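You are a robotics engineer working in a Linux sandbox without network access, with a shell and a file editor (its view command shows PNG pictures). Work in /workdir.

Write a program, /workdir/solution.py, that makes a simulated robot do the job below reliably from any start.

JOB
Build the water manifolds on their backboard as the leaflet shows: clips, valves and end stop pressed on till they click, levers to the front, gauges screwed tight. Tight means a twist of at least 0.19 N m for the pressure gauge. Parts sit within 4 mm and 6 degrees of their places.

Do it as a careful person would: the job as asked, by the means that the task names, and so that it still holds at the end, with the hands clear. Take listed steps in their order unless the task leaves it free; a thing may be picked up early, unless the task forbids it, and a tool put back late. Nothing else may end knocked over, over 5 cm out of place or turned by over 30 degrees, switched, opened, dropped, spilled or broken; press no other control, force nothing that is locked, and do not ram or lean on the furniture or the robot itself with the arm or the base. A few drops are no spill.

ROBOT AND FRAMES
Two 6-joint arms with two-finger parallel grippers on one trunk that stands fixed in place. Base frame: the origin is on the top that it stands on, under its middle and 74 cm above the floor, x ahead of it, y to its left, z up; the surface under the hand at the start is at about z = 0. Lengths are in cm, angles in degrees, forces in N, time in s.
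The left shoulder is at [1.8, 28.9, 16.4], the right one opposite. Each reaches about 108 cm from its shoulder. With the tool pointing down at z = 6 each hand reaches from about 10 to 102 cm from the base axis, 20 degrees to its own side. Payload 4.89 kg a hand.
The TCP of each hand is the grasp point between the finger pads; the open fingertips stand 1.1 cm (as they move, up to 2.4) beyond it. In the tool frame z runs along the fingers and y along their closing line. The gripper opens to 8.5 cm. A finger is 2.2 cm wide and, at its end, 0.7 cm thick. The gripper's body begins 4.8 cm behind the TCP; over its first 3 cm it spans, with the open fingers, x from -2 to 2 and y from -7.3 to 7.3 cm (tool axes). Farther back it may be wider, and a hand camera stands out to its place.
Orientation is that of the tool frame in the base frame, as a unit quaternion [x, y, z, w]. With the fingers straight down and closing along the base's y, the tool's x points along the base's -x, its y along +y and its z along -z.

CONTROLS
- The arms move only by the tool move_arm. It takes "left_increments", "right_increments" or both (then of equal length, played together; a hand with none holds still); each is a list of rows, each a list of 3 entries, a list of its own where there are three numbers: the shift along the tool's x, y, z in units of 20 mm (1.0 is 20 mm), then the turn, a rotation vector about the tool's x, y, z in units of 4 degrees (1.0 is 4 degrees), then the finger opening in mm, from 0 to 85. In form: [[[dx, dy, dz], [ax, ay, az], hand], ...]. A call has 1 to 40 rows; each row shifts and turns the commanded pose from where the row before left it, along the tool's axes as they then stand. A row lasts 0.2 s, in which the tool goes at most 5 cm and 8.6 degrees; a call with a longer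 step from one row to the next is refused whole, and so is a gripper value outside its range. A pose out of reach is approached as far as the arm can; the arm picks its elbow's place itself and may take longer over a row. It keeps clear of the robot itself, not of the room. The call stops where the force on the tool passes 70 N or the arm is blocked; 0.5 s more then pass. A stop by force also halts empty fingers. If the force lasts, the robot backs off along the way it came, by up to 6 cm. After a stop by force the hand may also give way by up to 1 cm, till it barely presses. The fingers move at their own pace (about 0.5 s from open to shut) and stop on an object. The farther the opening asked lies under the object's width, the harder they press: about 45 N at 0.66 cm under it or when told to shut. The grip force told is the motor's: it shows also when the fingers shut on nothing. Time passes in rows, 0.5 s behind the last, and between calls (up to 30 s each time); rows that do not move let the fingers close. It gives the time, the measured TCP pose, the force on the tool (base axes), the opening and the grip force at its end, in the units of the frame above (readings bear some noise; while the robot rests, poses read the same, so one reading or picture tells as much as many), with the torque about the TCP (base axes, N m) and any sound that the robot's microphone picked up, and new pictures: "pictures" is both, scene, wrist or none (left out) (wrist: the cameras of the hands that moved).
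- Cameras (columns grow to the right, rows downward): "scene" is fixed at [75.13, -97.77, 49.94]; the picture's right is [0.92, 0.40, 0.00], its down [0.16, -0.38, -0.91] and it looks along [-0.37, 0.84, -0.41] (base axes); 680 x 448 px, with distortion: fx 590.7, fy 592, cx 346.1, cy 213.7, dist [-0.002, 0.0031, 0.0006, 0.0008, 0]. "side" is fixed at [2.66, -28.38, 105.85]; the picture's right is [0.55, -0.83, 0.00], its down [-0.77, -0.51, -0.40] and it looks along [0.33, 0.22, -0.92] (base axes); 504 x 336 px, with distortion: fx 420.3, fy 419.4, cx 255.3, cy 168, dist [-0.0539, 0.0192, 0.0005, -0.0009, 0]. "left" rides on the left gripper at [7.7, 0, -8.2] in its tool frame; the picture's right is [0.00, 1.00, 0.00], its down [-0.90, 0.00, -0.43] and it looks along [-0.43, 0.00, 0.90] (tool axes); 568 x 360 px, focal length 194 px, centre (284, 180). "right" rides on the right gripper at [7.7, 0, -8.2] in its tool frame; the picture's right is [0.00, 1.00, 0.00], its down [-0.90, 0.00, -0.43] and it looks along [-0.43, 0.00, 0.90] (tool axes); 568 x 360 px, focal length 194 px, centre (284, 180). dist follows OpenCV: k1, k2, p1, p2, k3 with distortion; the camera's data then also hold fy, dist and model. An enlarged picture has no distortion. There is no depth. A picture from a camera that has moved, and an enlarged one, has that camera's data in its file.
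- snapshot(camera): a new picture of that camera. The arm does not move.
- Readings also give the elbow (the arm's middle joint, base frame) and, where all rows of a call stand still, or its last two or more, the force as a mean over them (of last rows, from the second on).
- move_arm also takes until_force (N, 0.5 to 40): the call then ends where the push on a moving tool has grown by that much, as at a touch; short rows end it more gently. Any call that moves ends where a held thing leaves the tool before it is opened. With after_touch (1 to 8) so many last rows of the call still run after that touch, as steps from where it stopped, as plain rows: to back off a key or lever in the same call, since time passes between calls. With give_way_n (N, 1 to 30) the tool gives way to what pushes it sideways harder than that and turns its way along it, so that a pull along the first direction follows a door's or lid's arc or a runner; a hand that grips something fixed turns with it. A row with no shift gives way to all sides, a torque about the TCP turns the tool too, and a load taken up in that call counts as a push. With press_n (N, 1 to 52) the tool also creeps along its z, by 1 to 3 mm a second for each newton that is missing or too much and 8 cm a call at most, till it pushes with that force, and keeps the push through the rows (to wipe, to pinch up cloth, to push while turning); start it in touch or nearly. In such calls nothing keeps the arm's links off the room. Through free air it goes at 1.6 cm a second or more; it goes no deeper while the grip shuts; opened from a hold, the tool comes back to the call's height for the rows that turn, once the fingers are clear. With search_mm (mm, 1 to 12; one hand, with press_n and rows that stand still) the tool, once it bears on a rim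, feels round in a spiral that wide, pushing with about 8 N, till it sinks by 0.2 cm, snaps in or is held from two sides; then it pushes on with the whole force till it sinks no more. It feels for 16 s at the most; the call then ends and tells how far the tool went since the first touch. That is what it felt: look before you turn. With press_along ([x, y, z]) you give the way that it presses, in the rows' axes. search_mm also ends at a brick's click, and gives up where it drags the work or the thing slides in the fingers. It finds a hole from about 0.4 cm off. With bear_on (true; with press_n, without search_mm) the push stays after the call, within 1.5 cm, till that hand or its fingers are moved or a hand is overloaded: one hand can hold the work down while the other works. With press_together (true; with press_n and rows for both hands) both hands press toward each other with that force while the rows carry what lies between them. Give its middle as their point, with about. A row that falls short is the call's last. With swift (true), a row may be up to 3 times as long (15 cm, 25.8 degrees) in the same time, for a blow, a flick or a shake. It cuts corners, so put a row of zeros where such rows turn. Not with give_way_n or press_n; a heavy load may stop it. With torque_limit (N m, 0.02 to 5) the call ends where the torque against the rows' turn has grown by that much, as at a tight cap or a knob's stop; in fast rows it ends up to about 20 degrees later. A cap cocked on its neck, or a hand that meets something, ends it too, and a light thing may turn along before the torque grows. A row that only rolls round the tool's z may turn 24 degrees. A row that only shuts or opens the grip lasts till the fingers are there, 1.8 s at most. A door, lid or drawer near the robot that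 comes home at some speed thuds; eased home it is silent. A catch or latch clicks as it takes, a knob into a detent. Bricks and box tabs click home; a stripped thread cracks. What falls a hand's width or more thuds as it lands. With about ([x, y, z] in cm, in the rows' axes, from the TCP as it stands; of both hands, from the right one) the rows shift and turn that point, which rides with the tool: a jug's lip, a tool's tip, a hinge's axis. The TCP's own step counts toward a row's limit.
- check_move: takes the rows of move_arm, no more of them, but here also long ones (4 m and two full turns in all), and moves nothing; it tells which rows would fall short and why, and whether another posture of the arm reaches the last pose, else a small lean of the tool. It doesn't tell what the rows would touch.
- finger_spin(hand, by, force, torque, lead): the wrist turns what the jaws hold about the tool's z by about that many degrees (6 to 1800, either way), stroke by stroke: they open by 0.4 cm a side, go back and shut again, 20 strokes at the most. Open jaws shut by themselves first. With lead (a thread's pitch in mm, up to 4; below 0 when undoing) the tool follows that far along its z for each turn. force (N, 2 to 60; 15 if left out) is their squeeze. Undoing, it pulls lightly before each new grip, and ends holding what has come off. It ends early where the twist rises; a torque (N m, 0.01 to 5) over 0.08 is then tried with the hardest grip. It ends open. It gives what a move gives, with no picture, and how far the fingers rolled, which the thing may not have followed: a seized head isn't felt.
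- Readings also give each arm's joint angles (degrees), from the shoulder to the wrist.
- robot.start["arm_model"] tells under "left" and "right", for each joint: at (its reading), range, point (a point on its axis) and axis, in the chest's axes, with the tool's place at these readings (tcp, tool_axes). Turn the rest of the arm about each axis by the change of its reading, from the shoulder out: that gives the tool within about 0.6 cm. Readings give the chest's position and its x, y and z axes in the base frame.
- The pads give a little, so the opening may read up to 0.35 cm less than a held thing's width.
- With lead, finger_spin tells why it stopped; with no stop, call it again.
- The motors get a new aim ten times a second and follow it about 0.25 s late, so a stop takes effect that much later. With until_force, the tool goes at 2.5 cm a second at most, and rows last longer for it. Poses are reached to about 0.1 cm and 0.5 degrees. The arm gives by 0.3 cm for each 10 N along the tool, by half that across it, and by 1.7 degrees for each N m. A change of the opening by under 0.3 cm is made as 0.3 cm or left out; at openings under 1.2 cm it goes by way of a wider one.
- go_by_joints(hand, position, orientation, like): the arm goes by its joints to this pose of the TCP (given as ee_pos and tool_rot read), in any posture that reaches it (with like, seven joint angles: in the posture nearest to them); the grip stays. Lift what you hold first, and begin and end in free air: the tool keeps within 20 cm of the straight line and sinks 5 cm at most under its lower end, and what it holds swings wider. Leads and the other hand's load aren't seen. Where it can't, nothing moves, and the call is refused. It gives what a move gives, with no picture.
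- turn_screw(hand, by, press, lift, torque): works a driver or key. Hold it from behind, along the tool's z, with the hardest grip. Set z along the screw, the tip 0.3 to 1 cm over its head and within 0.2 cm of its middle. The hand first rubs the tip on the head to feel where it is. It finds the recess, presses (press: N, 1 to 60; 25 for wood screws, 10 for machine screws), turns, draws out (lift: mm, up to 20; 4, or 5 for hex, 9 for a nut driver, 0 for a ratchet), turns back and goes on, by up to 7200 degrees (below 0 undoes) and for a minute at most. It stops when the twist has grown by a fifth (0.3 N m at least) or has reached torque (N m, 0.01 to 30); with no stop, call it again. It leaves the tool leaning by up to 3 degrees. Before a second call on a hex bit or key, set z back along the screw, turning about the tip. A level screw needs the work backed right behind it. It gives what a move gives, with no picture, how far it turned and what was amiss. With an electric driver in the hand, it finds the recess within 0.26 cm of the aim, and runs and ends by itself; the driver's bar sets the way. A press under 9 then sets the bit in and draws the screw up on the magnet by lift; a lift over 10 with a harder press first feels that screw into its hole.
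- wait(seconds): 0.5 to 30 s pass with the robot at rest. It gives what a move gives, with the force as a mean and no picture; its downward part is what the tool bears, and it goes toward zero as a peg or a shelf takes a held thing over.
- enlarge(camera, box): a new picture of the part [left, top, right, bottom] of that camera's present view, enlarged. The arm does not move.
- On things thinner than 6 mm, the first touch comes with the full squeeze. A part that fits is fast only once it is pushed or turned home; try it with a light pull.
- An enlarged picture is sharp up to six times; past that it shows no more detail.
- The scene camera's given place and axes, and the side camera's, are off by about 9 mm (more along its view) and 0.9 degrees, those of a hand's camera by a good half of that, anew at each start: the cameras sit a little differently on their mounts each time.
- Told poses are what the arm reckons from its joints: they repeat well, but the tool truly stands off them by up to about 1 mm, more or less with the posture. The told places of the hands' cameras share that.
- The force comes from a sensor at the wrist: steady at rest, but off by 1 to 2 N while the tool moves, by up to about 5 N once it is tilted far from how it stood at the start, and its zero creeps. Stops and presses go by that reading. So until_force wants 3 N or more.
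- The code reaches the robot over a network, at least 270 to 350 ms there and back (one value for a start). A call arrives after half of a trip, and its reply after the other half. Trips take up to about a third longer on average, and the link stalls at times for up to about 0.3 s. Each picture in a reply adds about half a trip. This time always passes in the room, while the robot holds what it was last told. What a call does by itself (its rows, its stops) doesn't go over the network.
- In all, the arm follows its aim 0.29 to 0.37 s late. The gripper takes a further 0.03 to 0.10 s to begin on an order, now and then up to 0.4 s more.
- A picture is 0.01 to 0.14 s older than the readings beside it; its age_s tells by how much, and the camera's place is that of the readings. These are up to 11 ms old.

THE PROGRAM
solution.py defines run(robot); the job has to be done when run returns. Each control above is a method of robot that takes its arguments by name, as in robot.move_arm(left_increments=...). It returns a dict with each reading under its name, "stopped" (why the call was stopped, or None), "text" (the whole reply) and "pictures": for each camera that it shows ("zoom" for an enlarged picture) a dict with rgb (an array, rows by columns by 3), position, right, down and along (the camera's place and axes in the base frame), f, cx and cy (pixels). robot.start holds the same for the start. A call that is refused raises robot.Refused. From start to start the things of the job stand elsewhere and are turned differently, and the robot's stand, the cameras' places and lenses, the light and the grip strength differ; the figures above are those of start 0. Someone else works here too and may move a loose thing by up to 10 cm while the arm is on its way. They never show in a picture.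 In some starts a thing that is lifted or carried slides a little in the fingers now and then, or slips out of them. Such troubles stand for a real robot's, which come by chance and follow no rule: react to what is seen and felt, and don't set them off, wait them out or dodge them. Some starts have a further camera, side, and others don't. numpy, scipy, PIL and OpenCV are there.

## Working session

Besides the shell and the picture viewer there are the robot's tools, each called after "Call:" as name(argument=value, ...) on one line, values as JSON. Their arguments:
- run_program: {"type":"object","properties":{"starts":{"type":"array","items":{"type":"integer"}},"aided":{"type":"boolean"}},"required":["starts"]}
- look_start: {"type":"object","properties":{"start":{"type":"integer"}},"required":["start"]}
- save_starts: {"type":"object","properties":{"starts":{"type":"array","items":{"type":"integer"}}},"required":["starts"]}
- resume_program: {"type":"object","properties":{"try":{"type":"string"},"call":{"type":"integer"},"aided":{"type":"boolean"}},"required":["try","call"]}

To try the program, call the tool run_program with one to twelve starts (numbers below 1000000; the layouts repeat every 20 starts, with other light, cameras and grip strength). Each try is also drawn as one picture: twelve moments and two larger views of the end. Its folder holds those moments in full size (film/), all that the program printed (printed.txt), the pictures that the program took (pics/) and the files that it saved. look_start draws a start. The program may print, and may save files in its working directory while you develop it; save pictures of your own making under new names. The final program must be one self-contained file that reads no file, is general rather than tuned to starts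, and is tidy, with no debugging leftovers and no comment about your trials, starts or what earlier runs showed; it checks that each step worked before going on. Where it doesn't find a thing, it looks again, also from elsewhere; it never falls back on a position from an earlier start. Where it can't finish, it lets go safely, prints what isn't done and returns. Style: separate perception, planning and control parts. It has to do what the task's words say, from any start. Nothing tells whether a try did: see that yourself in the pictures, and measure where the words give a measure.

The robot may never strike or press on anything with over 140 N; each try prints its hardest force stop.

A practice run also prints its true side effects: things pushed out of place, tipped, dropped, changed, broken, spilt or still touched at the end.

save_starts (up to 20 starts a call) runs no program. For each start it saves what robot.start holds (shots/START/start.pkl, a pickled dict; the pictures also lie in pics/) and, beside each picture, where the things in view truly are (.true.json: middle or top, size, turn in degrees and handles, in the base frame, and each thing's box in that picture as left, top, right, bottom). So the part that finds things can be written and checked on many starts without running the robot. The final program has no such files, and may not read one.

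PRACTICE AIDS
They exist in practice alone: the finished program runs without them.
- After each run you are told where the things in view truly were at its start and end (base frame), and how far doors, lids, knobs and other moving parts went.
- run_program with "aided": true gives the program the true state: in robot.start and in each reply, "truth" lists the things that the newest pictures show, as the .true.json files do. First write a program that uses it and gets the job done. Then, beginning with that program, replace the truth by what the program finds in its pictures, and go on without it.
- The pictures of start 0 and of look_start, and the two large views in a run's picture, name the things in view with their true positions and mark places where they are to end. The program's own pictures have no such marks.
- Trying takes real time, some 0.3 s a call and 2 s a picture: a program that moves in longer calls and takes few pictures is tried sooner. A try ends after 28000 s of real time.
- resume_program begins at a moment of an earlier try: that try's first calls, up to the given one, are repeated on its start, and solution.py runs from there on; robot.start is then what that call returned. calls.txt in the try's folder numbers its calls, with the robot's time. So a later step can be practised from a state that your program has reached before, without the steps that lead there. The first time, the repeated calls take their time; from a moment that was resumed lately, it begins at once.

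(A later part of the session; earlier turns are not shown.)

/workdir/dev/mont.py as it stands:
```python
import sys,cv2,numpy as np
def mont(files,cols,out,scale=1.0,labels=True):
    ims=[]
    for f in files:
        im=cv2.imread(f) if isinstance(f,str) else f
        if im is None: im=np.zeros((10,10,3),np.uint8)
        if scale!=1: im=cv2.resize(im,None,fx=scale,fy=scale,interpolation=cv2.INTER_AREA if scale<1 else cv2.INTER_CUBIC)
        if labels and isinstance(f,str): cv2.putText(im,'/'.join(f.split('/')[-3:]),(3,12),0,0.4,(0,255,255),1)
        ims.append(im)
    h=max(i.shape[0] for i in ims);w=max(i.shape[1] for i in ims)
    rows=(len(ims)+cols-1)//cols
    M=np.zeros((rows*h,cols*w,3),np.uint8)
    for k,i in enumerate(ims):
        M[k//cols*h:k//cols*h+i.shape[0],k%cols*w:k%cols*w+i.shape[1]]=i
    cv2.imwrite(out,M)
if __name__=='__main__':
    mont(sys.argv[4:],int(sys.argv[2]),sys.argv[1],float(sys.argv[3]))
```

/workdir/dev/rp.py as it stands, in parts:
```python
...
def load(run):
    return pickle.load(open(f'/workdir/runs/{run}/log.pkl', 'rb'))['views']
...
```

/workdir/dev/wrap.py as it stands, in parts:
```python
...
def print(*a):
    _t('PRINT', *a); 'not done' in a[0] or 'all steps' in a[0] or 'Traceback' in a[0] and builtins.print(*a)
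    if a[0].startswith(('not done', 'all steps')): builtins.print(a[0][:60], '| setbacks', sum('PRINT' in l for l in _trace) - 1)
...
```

```bash
cd /workdir && cat dev/src/50_job.py; cat dev/wrap.py dev/rp.py dev/tr.sh dev/sum.sh dev/ed.py dev/t1.py
```

```text
# ======================================================================================
# Job
# ======================================================================================

ATTEMPTS = 8
TIGHT = 0.30                                 # N m asked of the wrist, for a margin over the 0.19 needed
THREAD_LEAD = 2.5                            # mm a turn
SURVEY = ((-34, 0), (0, -19), (33, -12), (35, 7))                # places round the board, in its frame
FARTHER = ((0, 0), (-26, -22), (-52, 0), (52, -4), (-36, 18), (38, 22), (22, -32), (-12, -34), (50, -24))


@dataclass(eq=False)
class Step:
    """One part of the leaflet: what goes where, and by which means it is made fast."""
    name: str
    kind: Kind
    means: str
    place: np.ndarray                        # in the board's frame, or in that of the step it is built on
    on: "Step" = None
    delivered: bool = False                  # a part has been brought to the place
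    fastened: bool = False                   # it has clicked, or taken the full push or twist
    thing: Thing = None                      # the part, once it is seen to sit home


def leaflet_steps():
    tubes = {colour: Step(kind.name, kind, "lay", shift(0, SADDLE_Y[colour], SADDLE_Z))
             for colour, kind in MANIFOLD.items()}
    clips = [Step(f"{side} clip", CLIP, "press", shift(x, 0, CLIP_Z))
             for side, x in (("left", -SADDLE_X), ("right", SADDLE_X))]
    outlets = {"red": (VALVE["red"], VALVE["red"], STOP), "blue": (VALVE["blue"],) * 3}
    fittings = [Step(f"{kind.name} on outlet {k + 1}", kind, "press", shift(STUB_X[k], 0, STUB_SEAT), tubes[colour])
                for colour in tubes for k, kind in enumerate(outlets[colour])]
    gauges = [Step(f"gauge on the {tube.name}", GAUGE, "screw", shift(PORT_X, 0, PORT_SEAT), tube)
              for tube in tubes.values()]
    return [*tubes.values(), *clips, *fittings, *gauges]


def deviation(thing, seat):
    """How a thing is off its seat: sideways, in height, in tilt and in heading."""
    local = inverse(seat) @ thing.pose
    twist = 0.0 if thing.kind.round else abs(wrap(heading(local[:, 0])))
    return (np.hypot(*local[:2, 3]), local[2, 3], angle_between(local[:3, 2], Z),
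            min(twist, 180 - twist) if thing.kind is CLIP else twist)


def lined_up(thing, seat):
    aside, _, tilt, twist = deviation(thing, seat)
    return aside < 0.35 and tilt < 6 and twist < 5.5


def sits_home(thing, seat):
    return lined_up(thing, seat) and abs(deviation(thing, seat)[1]) < 0.35


class Builder:
    def __init__(self, robot):
        self.link, self.bench = Link(robot), Bench()
        self.pilot = Pilot(self.link, self.bench)
        self.steps = leaflet_steps()
        self.trouble = []                    # places near which a lost thing should be
        self.rounds = 0                      # searches so far; each looks from other sides

    # ---- getting to know the bench

    def get_ready(self):
        arms = self.pilot.arms
        for arm in arms:
            arm.move([raised(arm.tool, max(42 - arm.tool[2, 3], 0))])
        self.find_board([arm for arm in arms if not arm.flipped])
        for arm in [arm for arm in arms if arm.flipped]:
            stances = [downward((40, y * np.sign(arm.linkage.base[1]), 44), 180) for y in (30, 40, 50)]
            if not any(self.bench.wall_gap(tool[None, :3, 3])[0] > 20 and arm.unflip(tool) for tool in stances):
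                arms.remove(arm)
        self.find_leaflet()
        for arm in sorted(arms, key=lambda arm: np.linalg.norm(arm.linkage.base - self.bench.board.centre)):
            self.calibrate(arm)
        for place in SURVEY:
            self.scan(self.on_board(*place), 56)

    def on_board(self, x, y, z=2.0):
        return apply(self.bench.board.pose, (x, y, z))

    def find_board(self, arms):
        for (x, y, yaw), arm in itertools.product(((34, 14, 180), (42, 20, 140), (42, 20, 220), (30, 28, 180)), arms):
            if self.pilot.travel(arm, downward((x, y * np.sign(arm.linkage.base[1]), 42), yaw)):
                for glimpse in detect([arm.view()], BOARD, [])[:2]:
                    close = [arm.view(glimpse.centre, 64)]
                    board = max([fit(close, glimpse, []), *detect(close, BOARD, [])], key=lambda thing: thing.score)
                    if board.score > SURE + 0.05:
                        self.bench.board = board
                        return
        raise Setback("the backboard wasn't found")

    def find_leaflet(self):
        """The leaflet stands behind the board; till it is seen, the whole space there is taken for it."""
        board = self.bench.board

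        def behind(places, _):
            x, y, _ = apply(inverse(board.pose), places).T
            return (np.abs(x) < 25) & (y > 10) & (y < WALL_Y - 4)

        self.bench.leaflet = Thing(LEAFLET, board.pose @ shift(y=19))
        for side in (0, 30, -30):
            views, _ = self.pilot.look(self.on_board(0, 13, 14), 66, yaw=heading(-board.pose[:, 1]) + side)
            for leaflet in detect(views, LEAFLET, [], wanted=behind):
                if leaflet.score > SURE and angle_between(leaflet.pose[:3, 1], board.pose[:3, 1]) < 35:
                    self.bench.leaflet = leaflet
                    return

    def calibrate(self, arm):
        """Finds how a hand's camera sits, and ties the arm's reckoning to the board."""
        bench, views = self.bench, []
        inward = heading(arm.linkage.base - bench.board.centre)
        for x, height, side in ((0, 34, 0), (-12, 21, 75), (12, 30, 110), (12, 21, -75), (-12, 30, -110), (0, 23, 0)):
            for slack in (1.0, 0.7, 0.4):
                if self.pilot.travel(arm, viewpoint(arm, self.on_board(x, -1, 3), height, inward + side * slack)):
                    views.append(arm.view(self.on_board(x / 2, 0, 3), 1.45 * height))
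                    break
        mount, board = calibrate(views, bench.board, [bench.leaflet], arm.mount) if views else (None, None)
        if len(views) < 3 or board.score < SURE:
            raise Setback(f"the {arm.side} camera couldn't be calibrated")
        arm.mount = mount
        if bench.footing:
            arm.offset = bench.board.pose[:3, 3] - board.pose[:3, 3]
        else:
            bench.board = board
            bench.footing.append(board.centre[:2])

    def scan(self, target, span, first=None, yaw=None):
        """Looks at a place and notes the loose things there."""
        views, arm = self.pilot.look(target, span, first, yaw)
        self.bench.update(views)
        return views, arm

    def search(self, kind):
        """Looks for a thing of a kind: where it was lost, then all over the bench, from new sides each time."""
        self.rounds += 1
        near = [thing.centre for thing in self.bench.loose if thing.kind in VALVE.values()][:1]
        block = [self.bench.block.centre] if self.bench.block else near
        places = [(place, span) for span in (36, 56) for place in self.trouble[::-1]]
        places += [(place, 36) for place in block if kind is STOP or kind in VALVE.values()]
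        places += [(self.on_board(*place), 52) for place in SURVEY + FARTHER]
        for place, span in places:
            try:
                self.scan(place, span, yaw=180 + 75 * ((self.rounds + 1) % 3 - 1))
            except Setback:
                continue
            if any(thing.kind is kind for thing in self.bench.loose):
                return
        raise Setback(f"no {kind.name} was found")

    def inspect(self, thing, first):
        """A close look at a loose thing; gives it as now measured, with the views and the arm."""
        views, arm = self.scan(thing.centre, 24 + 1.3 * thing.radius, first, self.across(thing))
        self.trouble = [thing.centre]
        found = [other for other in self.bench.loose if other.kind is thing.kind and other is not thing
                 and np.linalg.norm(other.centre - thing.centre) < 3]
        if thing in self.bench.loose:
            self.bench.loose.remove(thing)
        if not found:
            raise Setback(f"the {thing.kind.name} isn't where it was")
        return min(found, key=lambda other: np.linalg.norm(other.centre - thing.centre)), views, arm

    def across(self, thing):
        """For a long thing, the heading of a hand whose picture it crosses from left to right."""
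        if thing.kind not in MANIFOLD.values():
            return None
        return heading(thing.pose[:, 0]) + (90 if thing.pose[1, 0] > 0 else -90)

    # ---- handling

    def pick(self, thing, grasp, views):
        """Takes a thing, after a last look from right above it."""
        arm, bench = grasp.limb, self.bench
        if not self.pilot.travel(arm, raised(grasp.tool, HOVER)):
            raise Setback(f"there is no way to the {thing.kind.name}")
        view, others = arm.view(thing.centre, 10 + 2 * thing.radius), bench.things(thing)
        if agreement([view], thing, others)[1] > 0.3:
            latest = fit([*views, view], thing, others, reaches=(0.3, 0.15, 0.12))
            if agreement([view], latest, others)[0] < DOUBTFUL:
                raise Setback(f"the {thing.kind.name} has moved")
            grasp.tool = shift(*(latest.centre - thing.centre)) @ grasp.tool
            if not thing.kind.round:
                grasp.tool = twisted(pose(latest.centre), (0, 0, 0, *rotation_vector(
                    latest.pose[:3, :3] @ thing.pose[:3, :3].T))) @ grasp.tool
            thing.pose = latest.pose
        arm.set_opening(grasp.opening)
        arm.feel(grasp.tool, 7, 0.4)
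        if arm.above(grasp.tool) > 0.3:
            raise Setback(f"the fingers met something on the way to the {thing.kind.name}")
        load = grasp.load(thing)
        missed = (inverse(arm.tool) @ grasp.tool)[:3, 3] * (1, 0, 1)
        arm.set_opening(SHUT)
        if abs(arm.opening - grasp.width + 0.05) > 0.4:
            arm.set_opening(grasp.opening)
            raise Setback(f"the fingers didn't shut on the {thing.kind.name}")
        bench.loose.remove(thing)
        arm.load = Thing(thing.kind, shift(*missed) @ load.pose)
        return self.held_pose(arm)

    def held_pose(self, arm, slides=(0.0,)):
        """The held thing as the hand's camera sees it, posed in the tool frame; it may have slid so far down."""
        tool, kind = arm.tool, arm.load.kind
        view = arm.view(apply(tool, (0, 0, 2.5)), 15 + 0.6 * arm.load.radius)
        sights = [fit([view], Thing(kind, raised(tool @ arm.load.pose, -slide)), [], IN_HAND,
                      (0.5, 0.3, 0.15, 0.1, 0.08), tool[:3, :3]) for slide in slides]
        best = max(sights, key=lambda sight: sight.score + 0.04 * (sight is sights[0]))
        return Thing(kind, inverse(tool) @ best.pose, best.score)

    def carry(self, arm, goal, first_sight):
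        """Brings the held thing over its goal and gives the tool pose that sets it there."""
        width = arm.opening
        arrived = self.pilot.travel(arm, raised(goal @ inverse(arm.load.pose), HOVER / 2))
        if arm.opening < width - 0.5:
            raise Setback(f"the {arm.load.kind.name} slipped out of the fingers")
        if not arrived:
            raise Setback(f"there is no way for the {arm.load.kind.name}")
        sight = self.held_pose(arm, (0.0, 0.5, 1.0, 1.6))
        slide = sight.pose @ inverse(first_sight.pose)
        points = apply(first_sight.pose, corners(sight.kind.shape))
        if np.linalg.norm(apply(slide, points) - points, axis=1).max() > 0.2 and sight.score > DOUBTFUL:
            arm.load.pose = slide @ arm.load.pose
        return goal @ inverse(arm.load.pose)

    def let_go(self, arm):
        """Opens the fingers a little and draws the hand straight up."""
        arm.ease_off()
        if arm.asked == SHUT and arm.opening > 0.5:
            arm.set_opening(arm.opening + 1.0)
        arm.load = None
        arm.move([raised(arm.tool, HOVER)], 2.0)

    def put_down(self, arm, tool):
        arm.move([raised(tool, 1.5)], 1.5)
        arm.feel(raised(tool, -1.0), 4, 0.15)
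        self.bench.loose.append(Thing(arm.load.kind, arm.tool @ arm.load.pose))
        self.let_go(arm)

    def clear(self, thing, arm, views):
        """Stands a thing up on a bare spot, or moves it there; tells whether there was a way."""
        plan = self.pilot.feasible(lambda arms, room: clearing_plans(arms, thing, self.bench, room), thing, arm)
        if plan is not None:
            grasp, goal = plan
            first_sight = self.pick(thing, grasp, views)
            self.put_down(grasp.limb, self.carry(grasp.limb, goal, first_sight))
        return plan is not None

    def clear_one_of(self, things):
        for thing in things:
            if thing in self.bench.loose:
                thing, views, arm = self.inspect(thing, None)
                if self.clear(thing, arm, views):
                    return True
        return False

    # ---- making fast

    def lay(self, arm, tool):
        arm.feel(raised(tool, -0.5), 8, 0.25)
        if arm.above(tool) > 0.35:
            arm.press(12, search_mm=4)
        return True

    def press(self, arm, tool):
        clicks, mouth = self.link.clicks, 1.2 if arm.load.kind is CLIP else 1.9
        arm.feel(raised(tool, -0.2), 6, 0.15)
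        if arm.above(tool) > mouth + 0.4:
            raise Setback("something is in the way")
        if arm.above(tool) > mouth - 0.25:
            arm.press(20, search_mm=4)
        for force in (22, 36, 50):
            if arm.above(tool) < (0.15 if self.link.clicks > clicks else -0.8):
                break
            arm.press(force)
        return self.link.clicks > clicks

    def screw(self, arm, tool):
        arm.feel(tool, 4, 0.15)
        return arm.screw(TIGHT, THREAD_LEAD)

    def reach_over(self, thing, tools, opening):
        """Brings a hand over the easiest of these poses round a mounted thing; gives the arm and the pose."""
        room = Room(self.bench, thing)
        options = [(arm.effort(tool, room), arm, tool) for arm in self.pilot.arms for tool in tools
                   if room.gap(raised(tool, -1.0), arm.boxes(opening)) > SNUG]
        for effort, arm, tool in sorted(options, key=lambda option: option[0] + 0.01 * distance(option[1].tool, option[2])):
            if np.isfinite(effort) and self.pilot.travel(arm, raised(tool, HOVER / 2)):
                arm.set_opening(opening)
                return arm, tool
        raise Setback(f"no hand gets over the {thing.kind.name}")

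    def push_home(self, thing):
        """Presses on a part's top with the shut fingertips, as hard as a push fit can need."""
        top = apply(thing.pose, (0, 0, corners(thing.kind.shape)[:, 2].max() + tip_reach(SHUT)))
        yaws = heading(self.bench.board.pose[:, 0]) + np.arange(0, 360, 90)
        arm, tool = self.reach_over(thing, [downward(top, yaw) for yaw in yaws], SHUT)
        arm.feel(raised(tool, -1.0), 6, 0.2)
        for force in (30, 51):
            arm.press(force)
        self.let_go(arm)
        return True
< truncated lines 304-328 >
...FUL else None

    def deliver(self, step):
        """Fetches a step's part and fits it; or, where something stands in the way of that, removes the hindrance."""
        bench, seat = self.bench, self.seat(step)
        if not any(thing.kind is step.kind for thing in bench.loose):
            self.search(step.kind)
        thing = min((thing for thing in bench.loose if thing.kind is step.kind),
                    key=lambda thing: np.linalg.norm(thing.centre - seat[:3, 3]) + 100 * (thing.lean > 25))
        squatters = [other for other in bench.loose if other is not thing
                     and any(overlap(Thing(step.kind, raised(seat, z)), other) for z in (0, 2, 4))]
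        if self.clear_one_of(squatters):
            return
        rough = self.pilot.feasible(lambda arms, room: mounting_plans(arms, thing, seat, room), thing)
        thing, views, arm = self.inspect(thing, rough[0].limb if rough else None)
        plan = self.pilot.feasible(lambda arms, room: mounting_plans(arms, thing, seat, room), thing, arm)
        if plan is None:
            if not self.clear(thing, arm, views) and not self.clear_one_of(neighbours(bench, thing, seat)):
                raise Setback(f"the {thing.kind.name} can't be taken as it lies")
            return
        grasp, goal = plan
        first_sight = self.pick(thing, grasp, views)
        tool = self.carry(grasp.limb, goal, first_sight)
        self.trouble.append(seat[:3, 3])
        step.delivered, step.fastened = True, False
        step.fastened = getattr(self, step.means)(grasp.limb, tool)
        self.let_go(grasp.limb)

    def confirm(self, step):
        """Checks by eye that a part sits home, and makes it fast if it only stands in its place."""
        seat = self.seat(step)
        for last in (False, False, True):
            thing = self.sight_at_seat(step)
            if thing is None:
                step.delivered = False
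                raise Setback("it isn't on its seat")
            if sits_home(thing, seat) and step.fastened:
                if step.means == "lay":
                    seat = seat @ shift(x=np.clip((inverse(seat) @ thing.pose)[0, 3], -0.25, 0.25))
                step.thing = Thing(step.kind, seat)
                self.bench.mounted.append(step.thing)
                return
            self.bench.loose.append(thing)
            if last or step.means == "lay" or not lined_up(thing, seat):
                step.delivered = False
                aside, height, tilt, twist = deviation(thing, seat)
                raise Setback(f"it sits {aside:.1f} cm aside, {height:.1f} cm high and {max(tilt, twist):.0f} degrees off")
            step.fastened = self.push_home(thing) if step.means == "press" else self.tighten(thing)

    def set_aside(self, arm):
        """Puts what a hand holds down on a bare spot."""
        held, room = Thing(arm.load.kind, arm.tool @ arm.load.pose), Room(self.bench)
        grasp = Grasp(arm, arm.tool, arm.opening, arm.opening + 1.0, 0.0)
        for goal in setting_down(grasp, arm.load, held.pose[:3, :3], free_spots(self.bench, held, room), room):
            tool = goal @ inverse(arm.load.pose)
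            if self.pilot.travel(arm, raised(tool, HOVER / 2)):
                return self.put_down(arm, tool)
        self.put_down(arm, raised(arm.tool, -apply(held.pose, corners(held.kind.shape))[:, 2].min()))

    def recover(self, step):
        """Leaves both hands empty and clear of everything."""
        for arm in self.pilot.arms:
            if arm.load is not None and arm.opening < 0.5:
                self.trouble.append(arm.tool[:3, 3] * (1, 1, 0) + 2 * Z)
            elif arm.load is not None:
                arm.move([raised(arm.tool, HOVER / 2)], 1.0)
                self.set_aside(arm)
                step.delivered = False
            if arm.tool[2, 3] < 22 or arm.load is not None:
                self.let_go(arm)

    def complete(self, step):
        """Works at a step till it is seen to be done; tells whether it is."""
        upset = False
        for _ in range(ATTEMPTS):
            try:
                if upset:
                    self.recover(step)
                if not step.delivered:
                    self.deliver(step)
                if step.delivered:
                    self.confirm(step)
                    return True
                upset = False
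            except Setback as setback:
                print(f"{step.name}: {setback}")
                upset = True
        self.recover(step)
        return False

    def review(self):
        """Looks over the finished board, and opens the steps again whose parts no longer seem to sit home."""
        board = self.bench.board
        views, _ = self.pilot.look(self.on_board(0, 0, 9), 42, yaw=heading(-board.pose[:, 1]))
        for step in self.steps:
            sight = fit(views, step.thing, self.bench.things(step.thing), UPRIGHT, (0.4, 0.25, 0.15))
            if step.means != "lay" and (sight.score < SURE or not sits_home(sight, step.thing.pose)):
                self.bench.mounted.remove(step.thing)
                step.thing = None

    def build(self):
        self.get_ready()
        if all(self.complete(step) for step in self.steps):
            self.review()
            for step in self.steps:
                if step.thing is None:
                    self.complete(step)


def run(robot):
    builder = Builder(robot)
    try:
        builder.build()
    except (Setback, robot.Refused) as reason:
        print(f"stopped: {reason}")
    undone = [step.name for step in builder.steps if step.thing is None]
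    print("not done: " + ", ".join(undone) if undone else "all steps done and checked")


# ---------------- dev only ----------------
import pickle, time, traceback, builtins
np.set_printoptions(precision=2, suppress=True, linewidth=200)
_trace = []; _log = dict(views=[], events=[]); _st = dict(n=0, t=0, truth=[], b=None)
def _t(*a):
    _trace.append('[%d %.0fs] ' % (_st['n'], _st['t']) + ' '.join(str(x) for x in a))
def _th(t):
    return None if t is None else '%s c=%s yaw=%.1f lean=%.1f s=%.2f' % (t.kind.name, t.centre.round(2), heading(t.pose[:, 0]), t.lean, t.score)
def _pk(t): return None if t is None else (t.kind.name, t.pose.copy(), t.score)
def _snap(b): return dict(board=_pk(b.board), leaflet=_pk(b.leaflet), block=_pk(b.block), loose=[_pk(t) for t in b.loose], mounted=[_pk(t) for t in b.mounted], footing=list(b.footing))
def _near(c):
    T = [t for t in _st['truth'] if np.linalg.norm(np.array(t['centre']) - c) < 4 and 'block' not in t['name']]
    return [(t['name'][:6], t['centre'], t['yaw'], t['tilt']) for t in sorted(T, key=lambda t: np.linalg.norm(np.array(t['centre']) - c))[:1]]
class _Robot:
    def __init__(s, r): s._r = r; s.start = r.start; s.Refused = r.Refused
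    def __getattr__(s, name):
        def f(**k):
            try: r = getattr(s._r, name)(**k)
            except s.Refused as e:
                _t('REFUSED', name, str(e)[:200]); raise
            _st['n'] += 1; _st['t'] = r.get('time_s', _st['t'])
            if r.get('truth'): _st['truth'] = r['truth']
            h = k.get('hand') or ('left' if 'left_increments' in k else 'right')
            o = {a: b for a, b in k.items() if 'increments' not in a and a not in ('box', 'camera', 'hand', 'press_along')}
            if name == 'check_move':
                if 'fall short' in r['text']: _t('   check:', r['text'][:150])
            elif name not in ('enlarge', 'snapshot') and (o or r['stopped'] or r.get('heard')):
                _t('  ', name[:6], h[0], o, 'p', r[h + '_ee_pos'], 'F', r[h + '_contact_force'], 'Mz', r[h + '_moment'][2], 'w', r[h + '_gripper_width'], str(r['stopped'] or '').replace('the force on the tool changed by as much as was asked; the ', 'touch ')[:(22 if o.get('until_force') else 130)], r.get('heard') or '', [(a, r[a]) for a in r if a.startswith(('fingers', 'search', 'felt'))] or '')
            return r
        return f
_vi = View.__init__
def _view_init(s, picture, tool, opening, mount, joints):
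    _vi(s, picture, tool, opening, mount, joints); s.id = len(_log['views'])
    _log['views'].append(dict(png=cv2.imencode('.jpg', picture['rgb'], [cv2.IMWRITE_JPEG_QUALITY, 96, cv2.IMWRITE_JPEG_SAMPLING_FACTOR, cv2.IMWRITE_JPEG_SAMPLING_FACTOR_444])[1], f=picture['f'], cx=picture['cx'], cy=picture['cy'], tool=tool, opening=opening, mount=mount, joints=joints, call=_st['n'], truth=_st['truth'], bench=_snap(_st['b'].bench) if _st['b'] else None))
View.__init__ = _view_init
def _hook(cls, name, after=None, before=None):
    g = getattr(cls, name)
    def f(*a, **k):
        if before: before(*a, **k)
        r = g(*a, **k)
        if after: after(r, *a, **k)
        return r
    setattr(cls, name, f)
_nv = lambda: 'v%d' % (len(_log['views']) - 1)
_hook(Builder, '__init__', lambda r, s, robot: _st.update(b=s))
_hook(Builder, 'find_board', lambda r, s, a: _t('board', _nv(), _th(s.bench.board)))
_hook(Builder, 'find_leaflet', lambda r, s: _t('leaflet', _nv(), _th(s.bench.leaflet)))
_hook(Builder, 'calibrate', lambda r, s, a: _t('calib', a.side, _nv(), a.mount[:3, 3], 'off', a.offset, _th(s.bench.board)))
_hook(Builder, 'get_ready', lambda r, s: [_t('   known', _th(t)) for t in [s.bench.block] + s.bench.loose])
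_hook(Builder, 'scan', lambda r, s, p, span, *a, **k: _t(' scan', r[1].side, _nv(), np.round(p), round(span), 'loose', len(s.bench.loose)))
_hook(Builder, 'deliver', before=lambda s, step: _t('== attempt', step.name))
_hook(Builder, 'inspect', lambda r, s, t, a: _t(' inspect', _th(r[0]), _near(r[0].centre)))
_hook(Builder, 'pick', lambda r, s, t, g, v: _t(' picked', _nv(), g.limb.side, 'w %.2f/%.2f open %.1f cost %.1f' % (g.limb.opening, g.width, g.opening, g.cost), 'hdg %.0f tilt %.0f' % (heading(g.tool[:, 0]), angle_between(g.tool[:3, 2], -Z)), _near(t.centre)))
def _held(r, s, arm, slides=None):
    d = r.pose @ inverse(arm.load.pose); w = Thing(r.kind, arm.tool @ arm.load.pose)
    _t('  held', _nv(), 'd', r.centre - arm.load.centre, 'rot', rotation_vector(d[:3, :3]).round(1), 's %.2f' % r.score, 'SLID' if slides and _near(w.centre) and np.linalg.norm(_near(w.centre)[0][1] - w.centre) > .25 else '', 'nominal', w.centre, '%.1f' % heading(w.pose[:, 0]), _near(w.centre))
_hook(Builder, 'held_pose', _held)
_hook(Builder, 'carry', lambda r, s, a, g, f: _t(' carried; tool', r[:3, 3]))
_hook(Builder, 'sight_at_seat', lambda r, s, step: _t(' seat', _nv(), r and np.round(deviation(r, s.seat(step)), 2), r and round(r.score, 2), _near(Thing(step.kind, s.seat(step)).centre), 'ideal', Thing(step.kind, s.seat(step)).centre))
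_hook(Pilot, 'travel', lambda r, s, a, g, right_of_way=True: (not right_of_way or not r) and _t('  ', 'travel' if right_of_way else 'park', a.side, g[:3, 3].round(), 'ok' if r else 'NO'))
_hook(Builder, 'review', lambda r, s: _t('REVIEW', _nv(), [x.name for x in s.steps if x.thing is None]))
_run = run
def print(*a):
    _t('PRINT', *a); 'not done' in a[0] or 'all steps' in a[0] or 'Traceback' in a[0] and builtins.print(*a)
    if a[0].startswith(('not done', 'all steps')): builtins.print(a[0][:60], '| setbacks', sum('PRINT' in l for l in _trace) - 1)
def run(robot):
    c = time.process_time()
    try: _run(_Robot(robot))
    except Exception:
        print(traceback.format_exc()[-900:])
    builtins.print('cpu %.0fs views %d' % (time.process_time() - c, len(_log['views'])))
    open('trace.txt', 'w').write('\n'.join(_trace).replace('np.float64', '') + '\n'); pickle.dump(_log, open('log.pkl', 'wb'))
def _twist(r, s, torque, lead):
    if r and _st['truth']:
        s.set_opening(SHUT); m = s.reading('moment')[2]
        s.send([[[0, 0, 0], [0, 0, .25], 0]] + [[[0, 0, 0], [0, 0, 0], 0]] * 2); _t('  TWIST %.2f' % (s.reading('moment')[2] - m))
_hook(Arm, 'screw', _twist)
"""offline replay of runs/X/log.pkl"""
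import sys, pickle, numpy as np, cv2
sys.path.insert(0, '/workdir/dev')
from sol import *
from mont import mont
np.set_printoptions(precision=2, suppress=True, linewidth=200)
KINDS = {k.name: k for k in [BOARD, BLOCK, LEAFLET, *KIT]}
def load(run):
    return pickle.load(open(f'/workdir/runs/{run}/log.pkl', 'rb'))['views']
def view(L, i, mount=None):
    d = L[i]
    return View(dict(rgb=cv2.imdecode(d['png'], 1), f=d['f'], cx=d['cx'], cy=d['cy']), d['tool'], d['opening'], d['mount'] if mount is None else mount, d.get('joints', np.zeros((0,3))))
def unp(t): return None if t is None else Thing(KINDS[t[0]], t[1], t[2])
def bench(L, i):
    b = L[i]['bench']
    return Bench(unp(b['board']), unp(b['leaflet']), unp(b['block']), [unp(t) for t in b['loose']], [unp(t) for t in b['mounted']], list(b['footing']))
def th(t):
    return None if t is None else '%-13s c=%s yaw=%.1f lean=%.1f s=%.2f' % (t.kind.name, t.centre.round(2), heading(t.pose[:, 0]), t.lean, t.score)
def pic(v, things=(), text='', scale=1):
    im = cv2.resize(v.rgb[..., ::-1].copy(), None, fx=scale, fy=scale, interpolation=cv2.INTER_CUBIC)
    things = [t for t in things if t is not None]
    for t in things:
        line, _ = seen_outline(v, t, [o for o in things if o is not t])
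        for p in (v.project(line.points) + .5) * scale - .5:
            cv2.circle(im, tuple(int(round(x)) for x in p), 0 if scale == 1 else 1, (0, 255, 0), -1)
    cv2.putText(im, text, (4, 16), 0, .5, (0, 255, 255), 1)
    return im
#!/bin/bash
# tr.sh RUN FROM [N] : trace from the first line matching FROM
R=$(ls -d /workdir/runs/*$1* | tail -1); grep -v -e known -e ' park ' -e 'carried' $R/trace.txt | sed -n "/$2/,\$p" | sed -e "s/move_a //; s/'until_force'/uf/; s/stopped in row.*(rig/touch/; s/stopped in row.*(lef/touch/; s/  */ /g" | cut -c1-${W:-210} | head -${3:-60}
#!/bin/bash
# sum.sh NNN : setbacks and oddities of all runs of a batch
for R in /workdir/runs/$1_*; do echo "# $(basename $R) $(grep -c search_mm $R/trace.txt) searches, $(grep -c 'check:' $R/trace.txt) checks; twist $(grep TWIST $R/trace.txt | awk '{print $4}' | xargs)"; grep -e PRINT -e REFUSED -e SLID -e "REVIEW.*'" $R/trace.txt | grep -v "all steps" | cut -c1-${W:-170} | head -${2:-8}; done
def sub(f,a,b):
    f='/workdir/dev/src/'+{'h':'00_head','m':'10_models','p':'20_perception','l':'30_planning','c':'40_control','j':'50_job','w':'../wrap'}[f]+'.py'
    s=open(f).read(); assert s.count(a)==1,(f,s.count(a),a); open(f,'w').write(s.replace(a,b))
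def between(f,a,b,new):
    """replace from the start of a up to (not including) b; b None = end"""
    f='/workdir/dev/src/'+{'h':'00_head','m':'10_models','p':'20_perception','l':'30_planning','c':'40_control','j':'50_job','w':'../wrap'}[f]+'.py'
    s=open(f).read(); assert s.count(a)==1,(f,s.count(a),a); i=s.index(a); j=len(s) if b is None else s.index(b,i+1)
    open(f,'w').write(s[:i]+new+s[j:])
from rp import *
import time
L=load(sys.argv[1]); ids=list(map(int,sys.argv[2:]))
b=bench(L,ids[0])
for i in ids:
    t=time.time(); b.update([view(L,i),view(L,i+1)]); print(i,'%.1fs'%(time.time()-t),len(b.loose))
for t in [b.block]+b.loose: print(th(t))
```

```bash
cd /workdir && sed -n 300,332p dev/src/50_job.py; cat runs/022_start22/trace.txt; cat runs/022_start22/calls.txt | cut -c1-300; ls runs/022_start22 runs/022_start22/pics runs/022_start22/film
```

```text
        for force in (30, 51):
            arm.press(force)
        self.let_go(arm)
        return True

    def tighten(self, thing):
        tools, (width, *_), _ = zip(*grips_from_above(thing))
        arm, tool = self.reach_over(thing, tools, width + 1.2)
        tight = not arm.feel(tool, 7, 0.4) and arm.screw(TIGHT, THREAD_LEAD)
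        self.let_go(arm)
        return tight

    # ---- the steps

    def seat(self, step):
        return (self.bench.board.pose if step.on is None else step.on.thing.pose) @ step.place

    def sight_at_seat(self, step):
        """The part of a step as it now sits on or near its seat; None if it isn't there."""
        seat = self.seat(step)
        ideal = Thing(step.kind, seat)
        nearest = min(self.pilot.arms, key=lambda arm: distance(arm.tool, seat))
        views, _ = self.pilot.look(ideal.centre, 20 + 1.5 * ideal.radius, nearest, heading(-self.bench.board.pose[:, 1]))
        self.bench.loose = [thing for thing in self.bench.loose if not overlap(thing, ideal) or thing.kind is not step.kind]
        others = self.bench.things(step.thing)
        sights = [fit(views, Thing(step.kind, raised(seat, z)), others, UPRIGHT, (0.5, 0.3, 0.2, 0.12))
                  for z in (0.0, 0.9, 1.8)]
        best = measure(views, max(sights, key=lambda thing: thing.score), others)
        return best if best.score > DOUBTFUL else None

    def deliver(self, step):
        """Fetches a step's part and fits it; or, where something stands in the way of that, removes the hindrance."""
        bench, seat = self.bench, self.seat(step)
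[4 7s]    move_a r {} p [52.22, -17.06, 42.58] F [-0.1, -0.7, -0.1] Mz 0.0 w 8.51 stopped in row 12 (right hand): the arm was blocked (forearm on something outside); the commanded pose is now the measured one  
[4 7s] PRINT stopped: the right arm stopped short: stopped in row 12 (right hand): the arm was blocked (forearm on something outside); the commanded pose is now the measured one
[4 7s] PRINT not done: hot manifold, cold manifold, left clip, right clip, red valve on outlet 1, red valve on outlet 2, end stop on outlet 3, blue valve on outlet 1, blue valve on outlet 2, blue valve on outlet 3, gauge on the hot manifold, gauge on the cold manifold
1 1.2 s move_arm
2 2.5 s move_arm
3 3.0 s check_move
4 6.8 s move_arm
runs/022_start22:
calls.txt
film
film.png
log.pkl
pics
printed.txt
solution.py
trace.txt

runs/022_start22/film:
00_0s.png
01_0s.png
02_0s.png
03_7s.png
04_7s.png
05_7s.png
06_7s.png
07_7s.png
08_7s.png
09_7s.png
10_7s.png
11_7s.png

runs/022_start22/pics:
000_left.json
000_left.png
000_right.json
000_right.png
000_scene.json
000_scene.png
000_side.json
000_side.png
```

View /workdir/runs/022_start22/film.png

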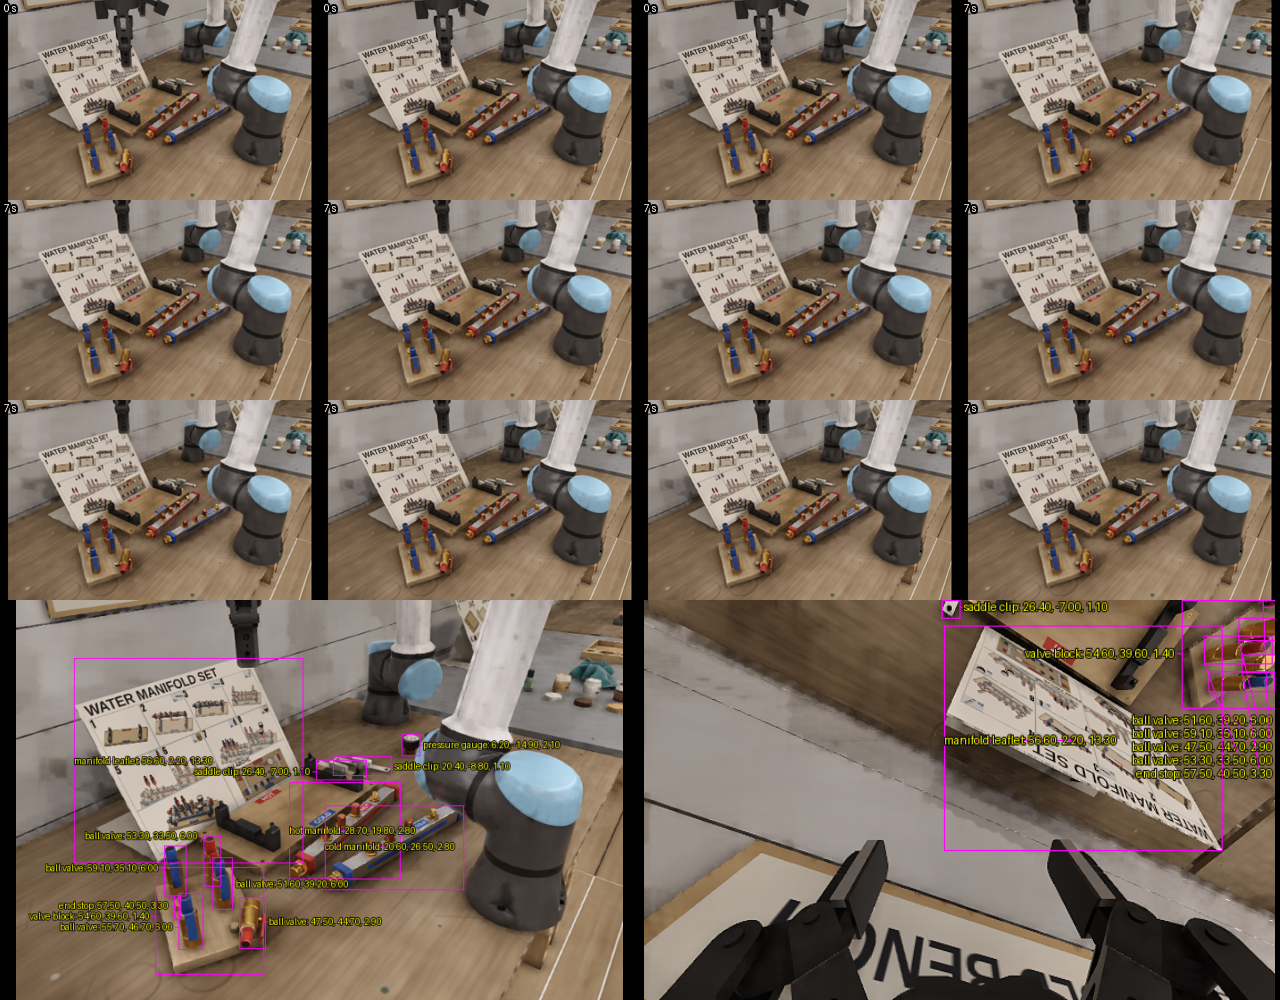

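```bash
cd /workdir && ls shots | xargs; cat > dev/t3.py <<'E'
from rp import *
import glob, os
for s in sorted(map(int, os.listdir('/workdir/shots'))):
    try: d = pickle.load(open(f'/workdir/shots/{s}/start.pkl','rb'))
    except Exception as e: continue
    print(s, 'L', d['left_ee_pos'], np.round(d['left_joint angles']), 'R', d['right_ee_pos'], np.round(d['right_joint angles']), list(d['pictures']), np.round(d['pictures']['scene']['position']))
E
cd dev && python3 t3.py
```

```text
0 1 10 11 12 13 14 15 16 17 18 19 2 3 4 5 6 7 8 9
0 L [44.89, 15.34, 33.3] [18. -5.  0. 97. 92. 90. 18.] R [50.43, -24.57, 36.13] [ 5. -4.  0. 92. 88. 90.  5.] ['scene', 'right', 'left', 'side'] [ 75. -98.  50.]
1 L [47.11, 5.6, 33.82] [27.  5.  0. 86. 91. 90. 27.] R [61.13, -45.91, 28.84] [-18.   6.   0.  92.  98.  90. -18.] ['scene', 'right', 'left', 'side'] [  76. -101.   39.]
2 L [42.17, 50.49, 31.05] [-34. -20.   0. 112.  92.  90. -34.] R [47.47, -1.52, 30.09] [31. 10.  0. 86. 96. 90. 31.] ['scene', 'right', 'left', 'side'] [ 50. 100.  44.]
3 L [60.5, 53.27, 30.04] [-26.   7.   0.  90.  96.  90. -26.] R [38.87, -1.56, 37.16] [36.  2.  0. 85. 86. 90. 36.] ['scene', 'right', 'left', 'side'] [ -6. -80.  56.]
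4 L [45.91, 12.24, 33.56] [21. -2.  0. 93. 92. 90. 21.] R [49.95, -25.51, 34.99] [ 4. -6.  0. 95. 89. 90.  4.] ['scene', 'right', 'left', 'side'] [  60. -136.   52.]
5 L [45.75, 12.56, 35.3] [21. -2.  0. 91. 89. 90. 21.] R [48.45, -28.24, 33.68] [  0.  -9.   0. 100.  91.  90.   0.] ['scene', 'right', 'left', 'side'] [  90. -127.   38.]
6 L [47.48, 0.99, 27.1] [ 31.  11.   0.  89. 100.  90.  31.] R [47.82, -36.05, 33.52] [-10. -12.   0. 103.  90.  90. -10.] ['scene', 'right', 'left', 'side'] [  55. -102.   37.]
7 L [52.16, 44.48, 31.49] [-20.  -6.   0. 101.  94.  90. -20.] R [55.9, -5.38, 28.34] [24. 16.  0. 81. 97. 90. 24.] ['scene', 'right', 'left', 'side'] [ 3. 88. 55.]
8 L [46.78, 8.07, 36.56] [25.  3.  0. 84. 87. 90. 25.] R [48.4, -40.97, 32.31] [-17. -12.   0. 104.  92.  90. -17.] ['scene', 'right', 'left', 'side'] [ 80. -96.  43.]
9 L [45.3, 46.27, 27.83] [-26. -16.   0. 114.  98.  90. -26.] R [47.45, 0.94, 27.2] [33. 13.  0. 86. 99. 90. 33.] ['scene', 'right', 'left', 'side'] [33. 98. 37.]
10 L [47.67, 46.53, 28.74] [-25. -12.   0. 110.  97.  90. -25.] R [56.09, 1.16, 30.56] [29. 22.  0. 70. 92. 90. 29.] ['scene', 'right', 'left', 'side'] [  5. -76.  51.]
11 L [41.15, 86.7, 24.63] [-66.  38.   0.  54. 272. -90. 115.] R [38.8, 1.91, 35.72] [39.  5.  0. 83. 88. 90. 39.] ['scene', 'right', 'left', 'side'] [ -6. -78.  48.]
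12 L [57.79, 48.11, 28.48] [-22.   2.   0.  97.  99.  90. -22.] R [55.39, -8.96, 31.14] [21. 12.  0. 82. 94. 90. 21.] ['scene', 'right', 'left', 'side'] [  2. -79.  50.]
13 L [36.42, 13.53, 27.11] [ 24. -12.   0. 112. 100.  90.  24.] R [56.49, -28.8, 34.7] [-0.  2.  0. 88. 90. 90. -0.] ['scene', 'right', 'left', 'side'] [  32. -106.   47.]
14 L [45.38, 14.07, 34.06] [19. -4.  0. 95. 91. 90. 19.] R [54.5, -27.95, 31.74] [ 1. -0.  0. 95. 94. 90.  1.] ['scene', 'right', 'left', 'side'] [  66. -132.   62.]
15 L [54.93, 44.1, 35.81] [-18.  -3.   0.  91.  88.  90. -18.] R [47.47, -0.93, 28.58] [31. 11.  0. 87. 98. 90. 31.] ['scene', 'right', 'left', 'side'] [ 5. 93. 42.]
16 L [45.34, 13.98, 28.46] [ 19.  -3.   0. 102.  99.  90.  19.] R [62.09, -34.89, 31.89] [-6.  8.  0. 86. 94. 90. -6.] ['scene', 'right', 'left', 'side'] [ 64. -96.  40.]
17 L [51.88, 51.04, 33.45] [-28.  -6.   0.  97.  92.  90. -28.] R [47.36, -3.71, 30.12] [29.  8.  0. 88. 96. 90. 29.] ['scene', 'right', 'left', 'side'] [ 49. -87.  38.]
18 L [47.11, 6.07, 36.98] [27.  5.  0. 81. 86. 90. 27.] R [58.42, -48.27, 37.1] [-22.   3.   0.  84.  86.  90. -22.] ['scene', 'right', 'left', 'side'] [-57.   9.  35.]
19 L [46.74, 8.32, 34.53] [25.  3.  0. 88. 90. 90. 25.] R [50.2, -25.06, 35.61] [ 4. -5.  0. 94. 88. 90.  4.] ['scene', 'right', 'left', 'side'] [  54. -103.   49.]
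```

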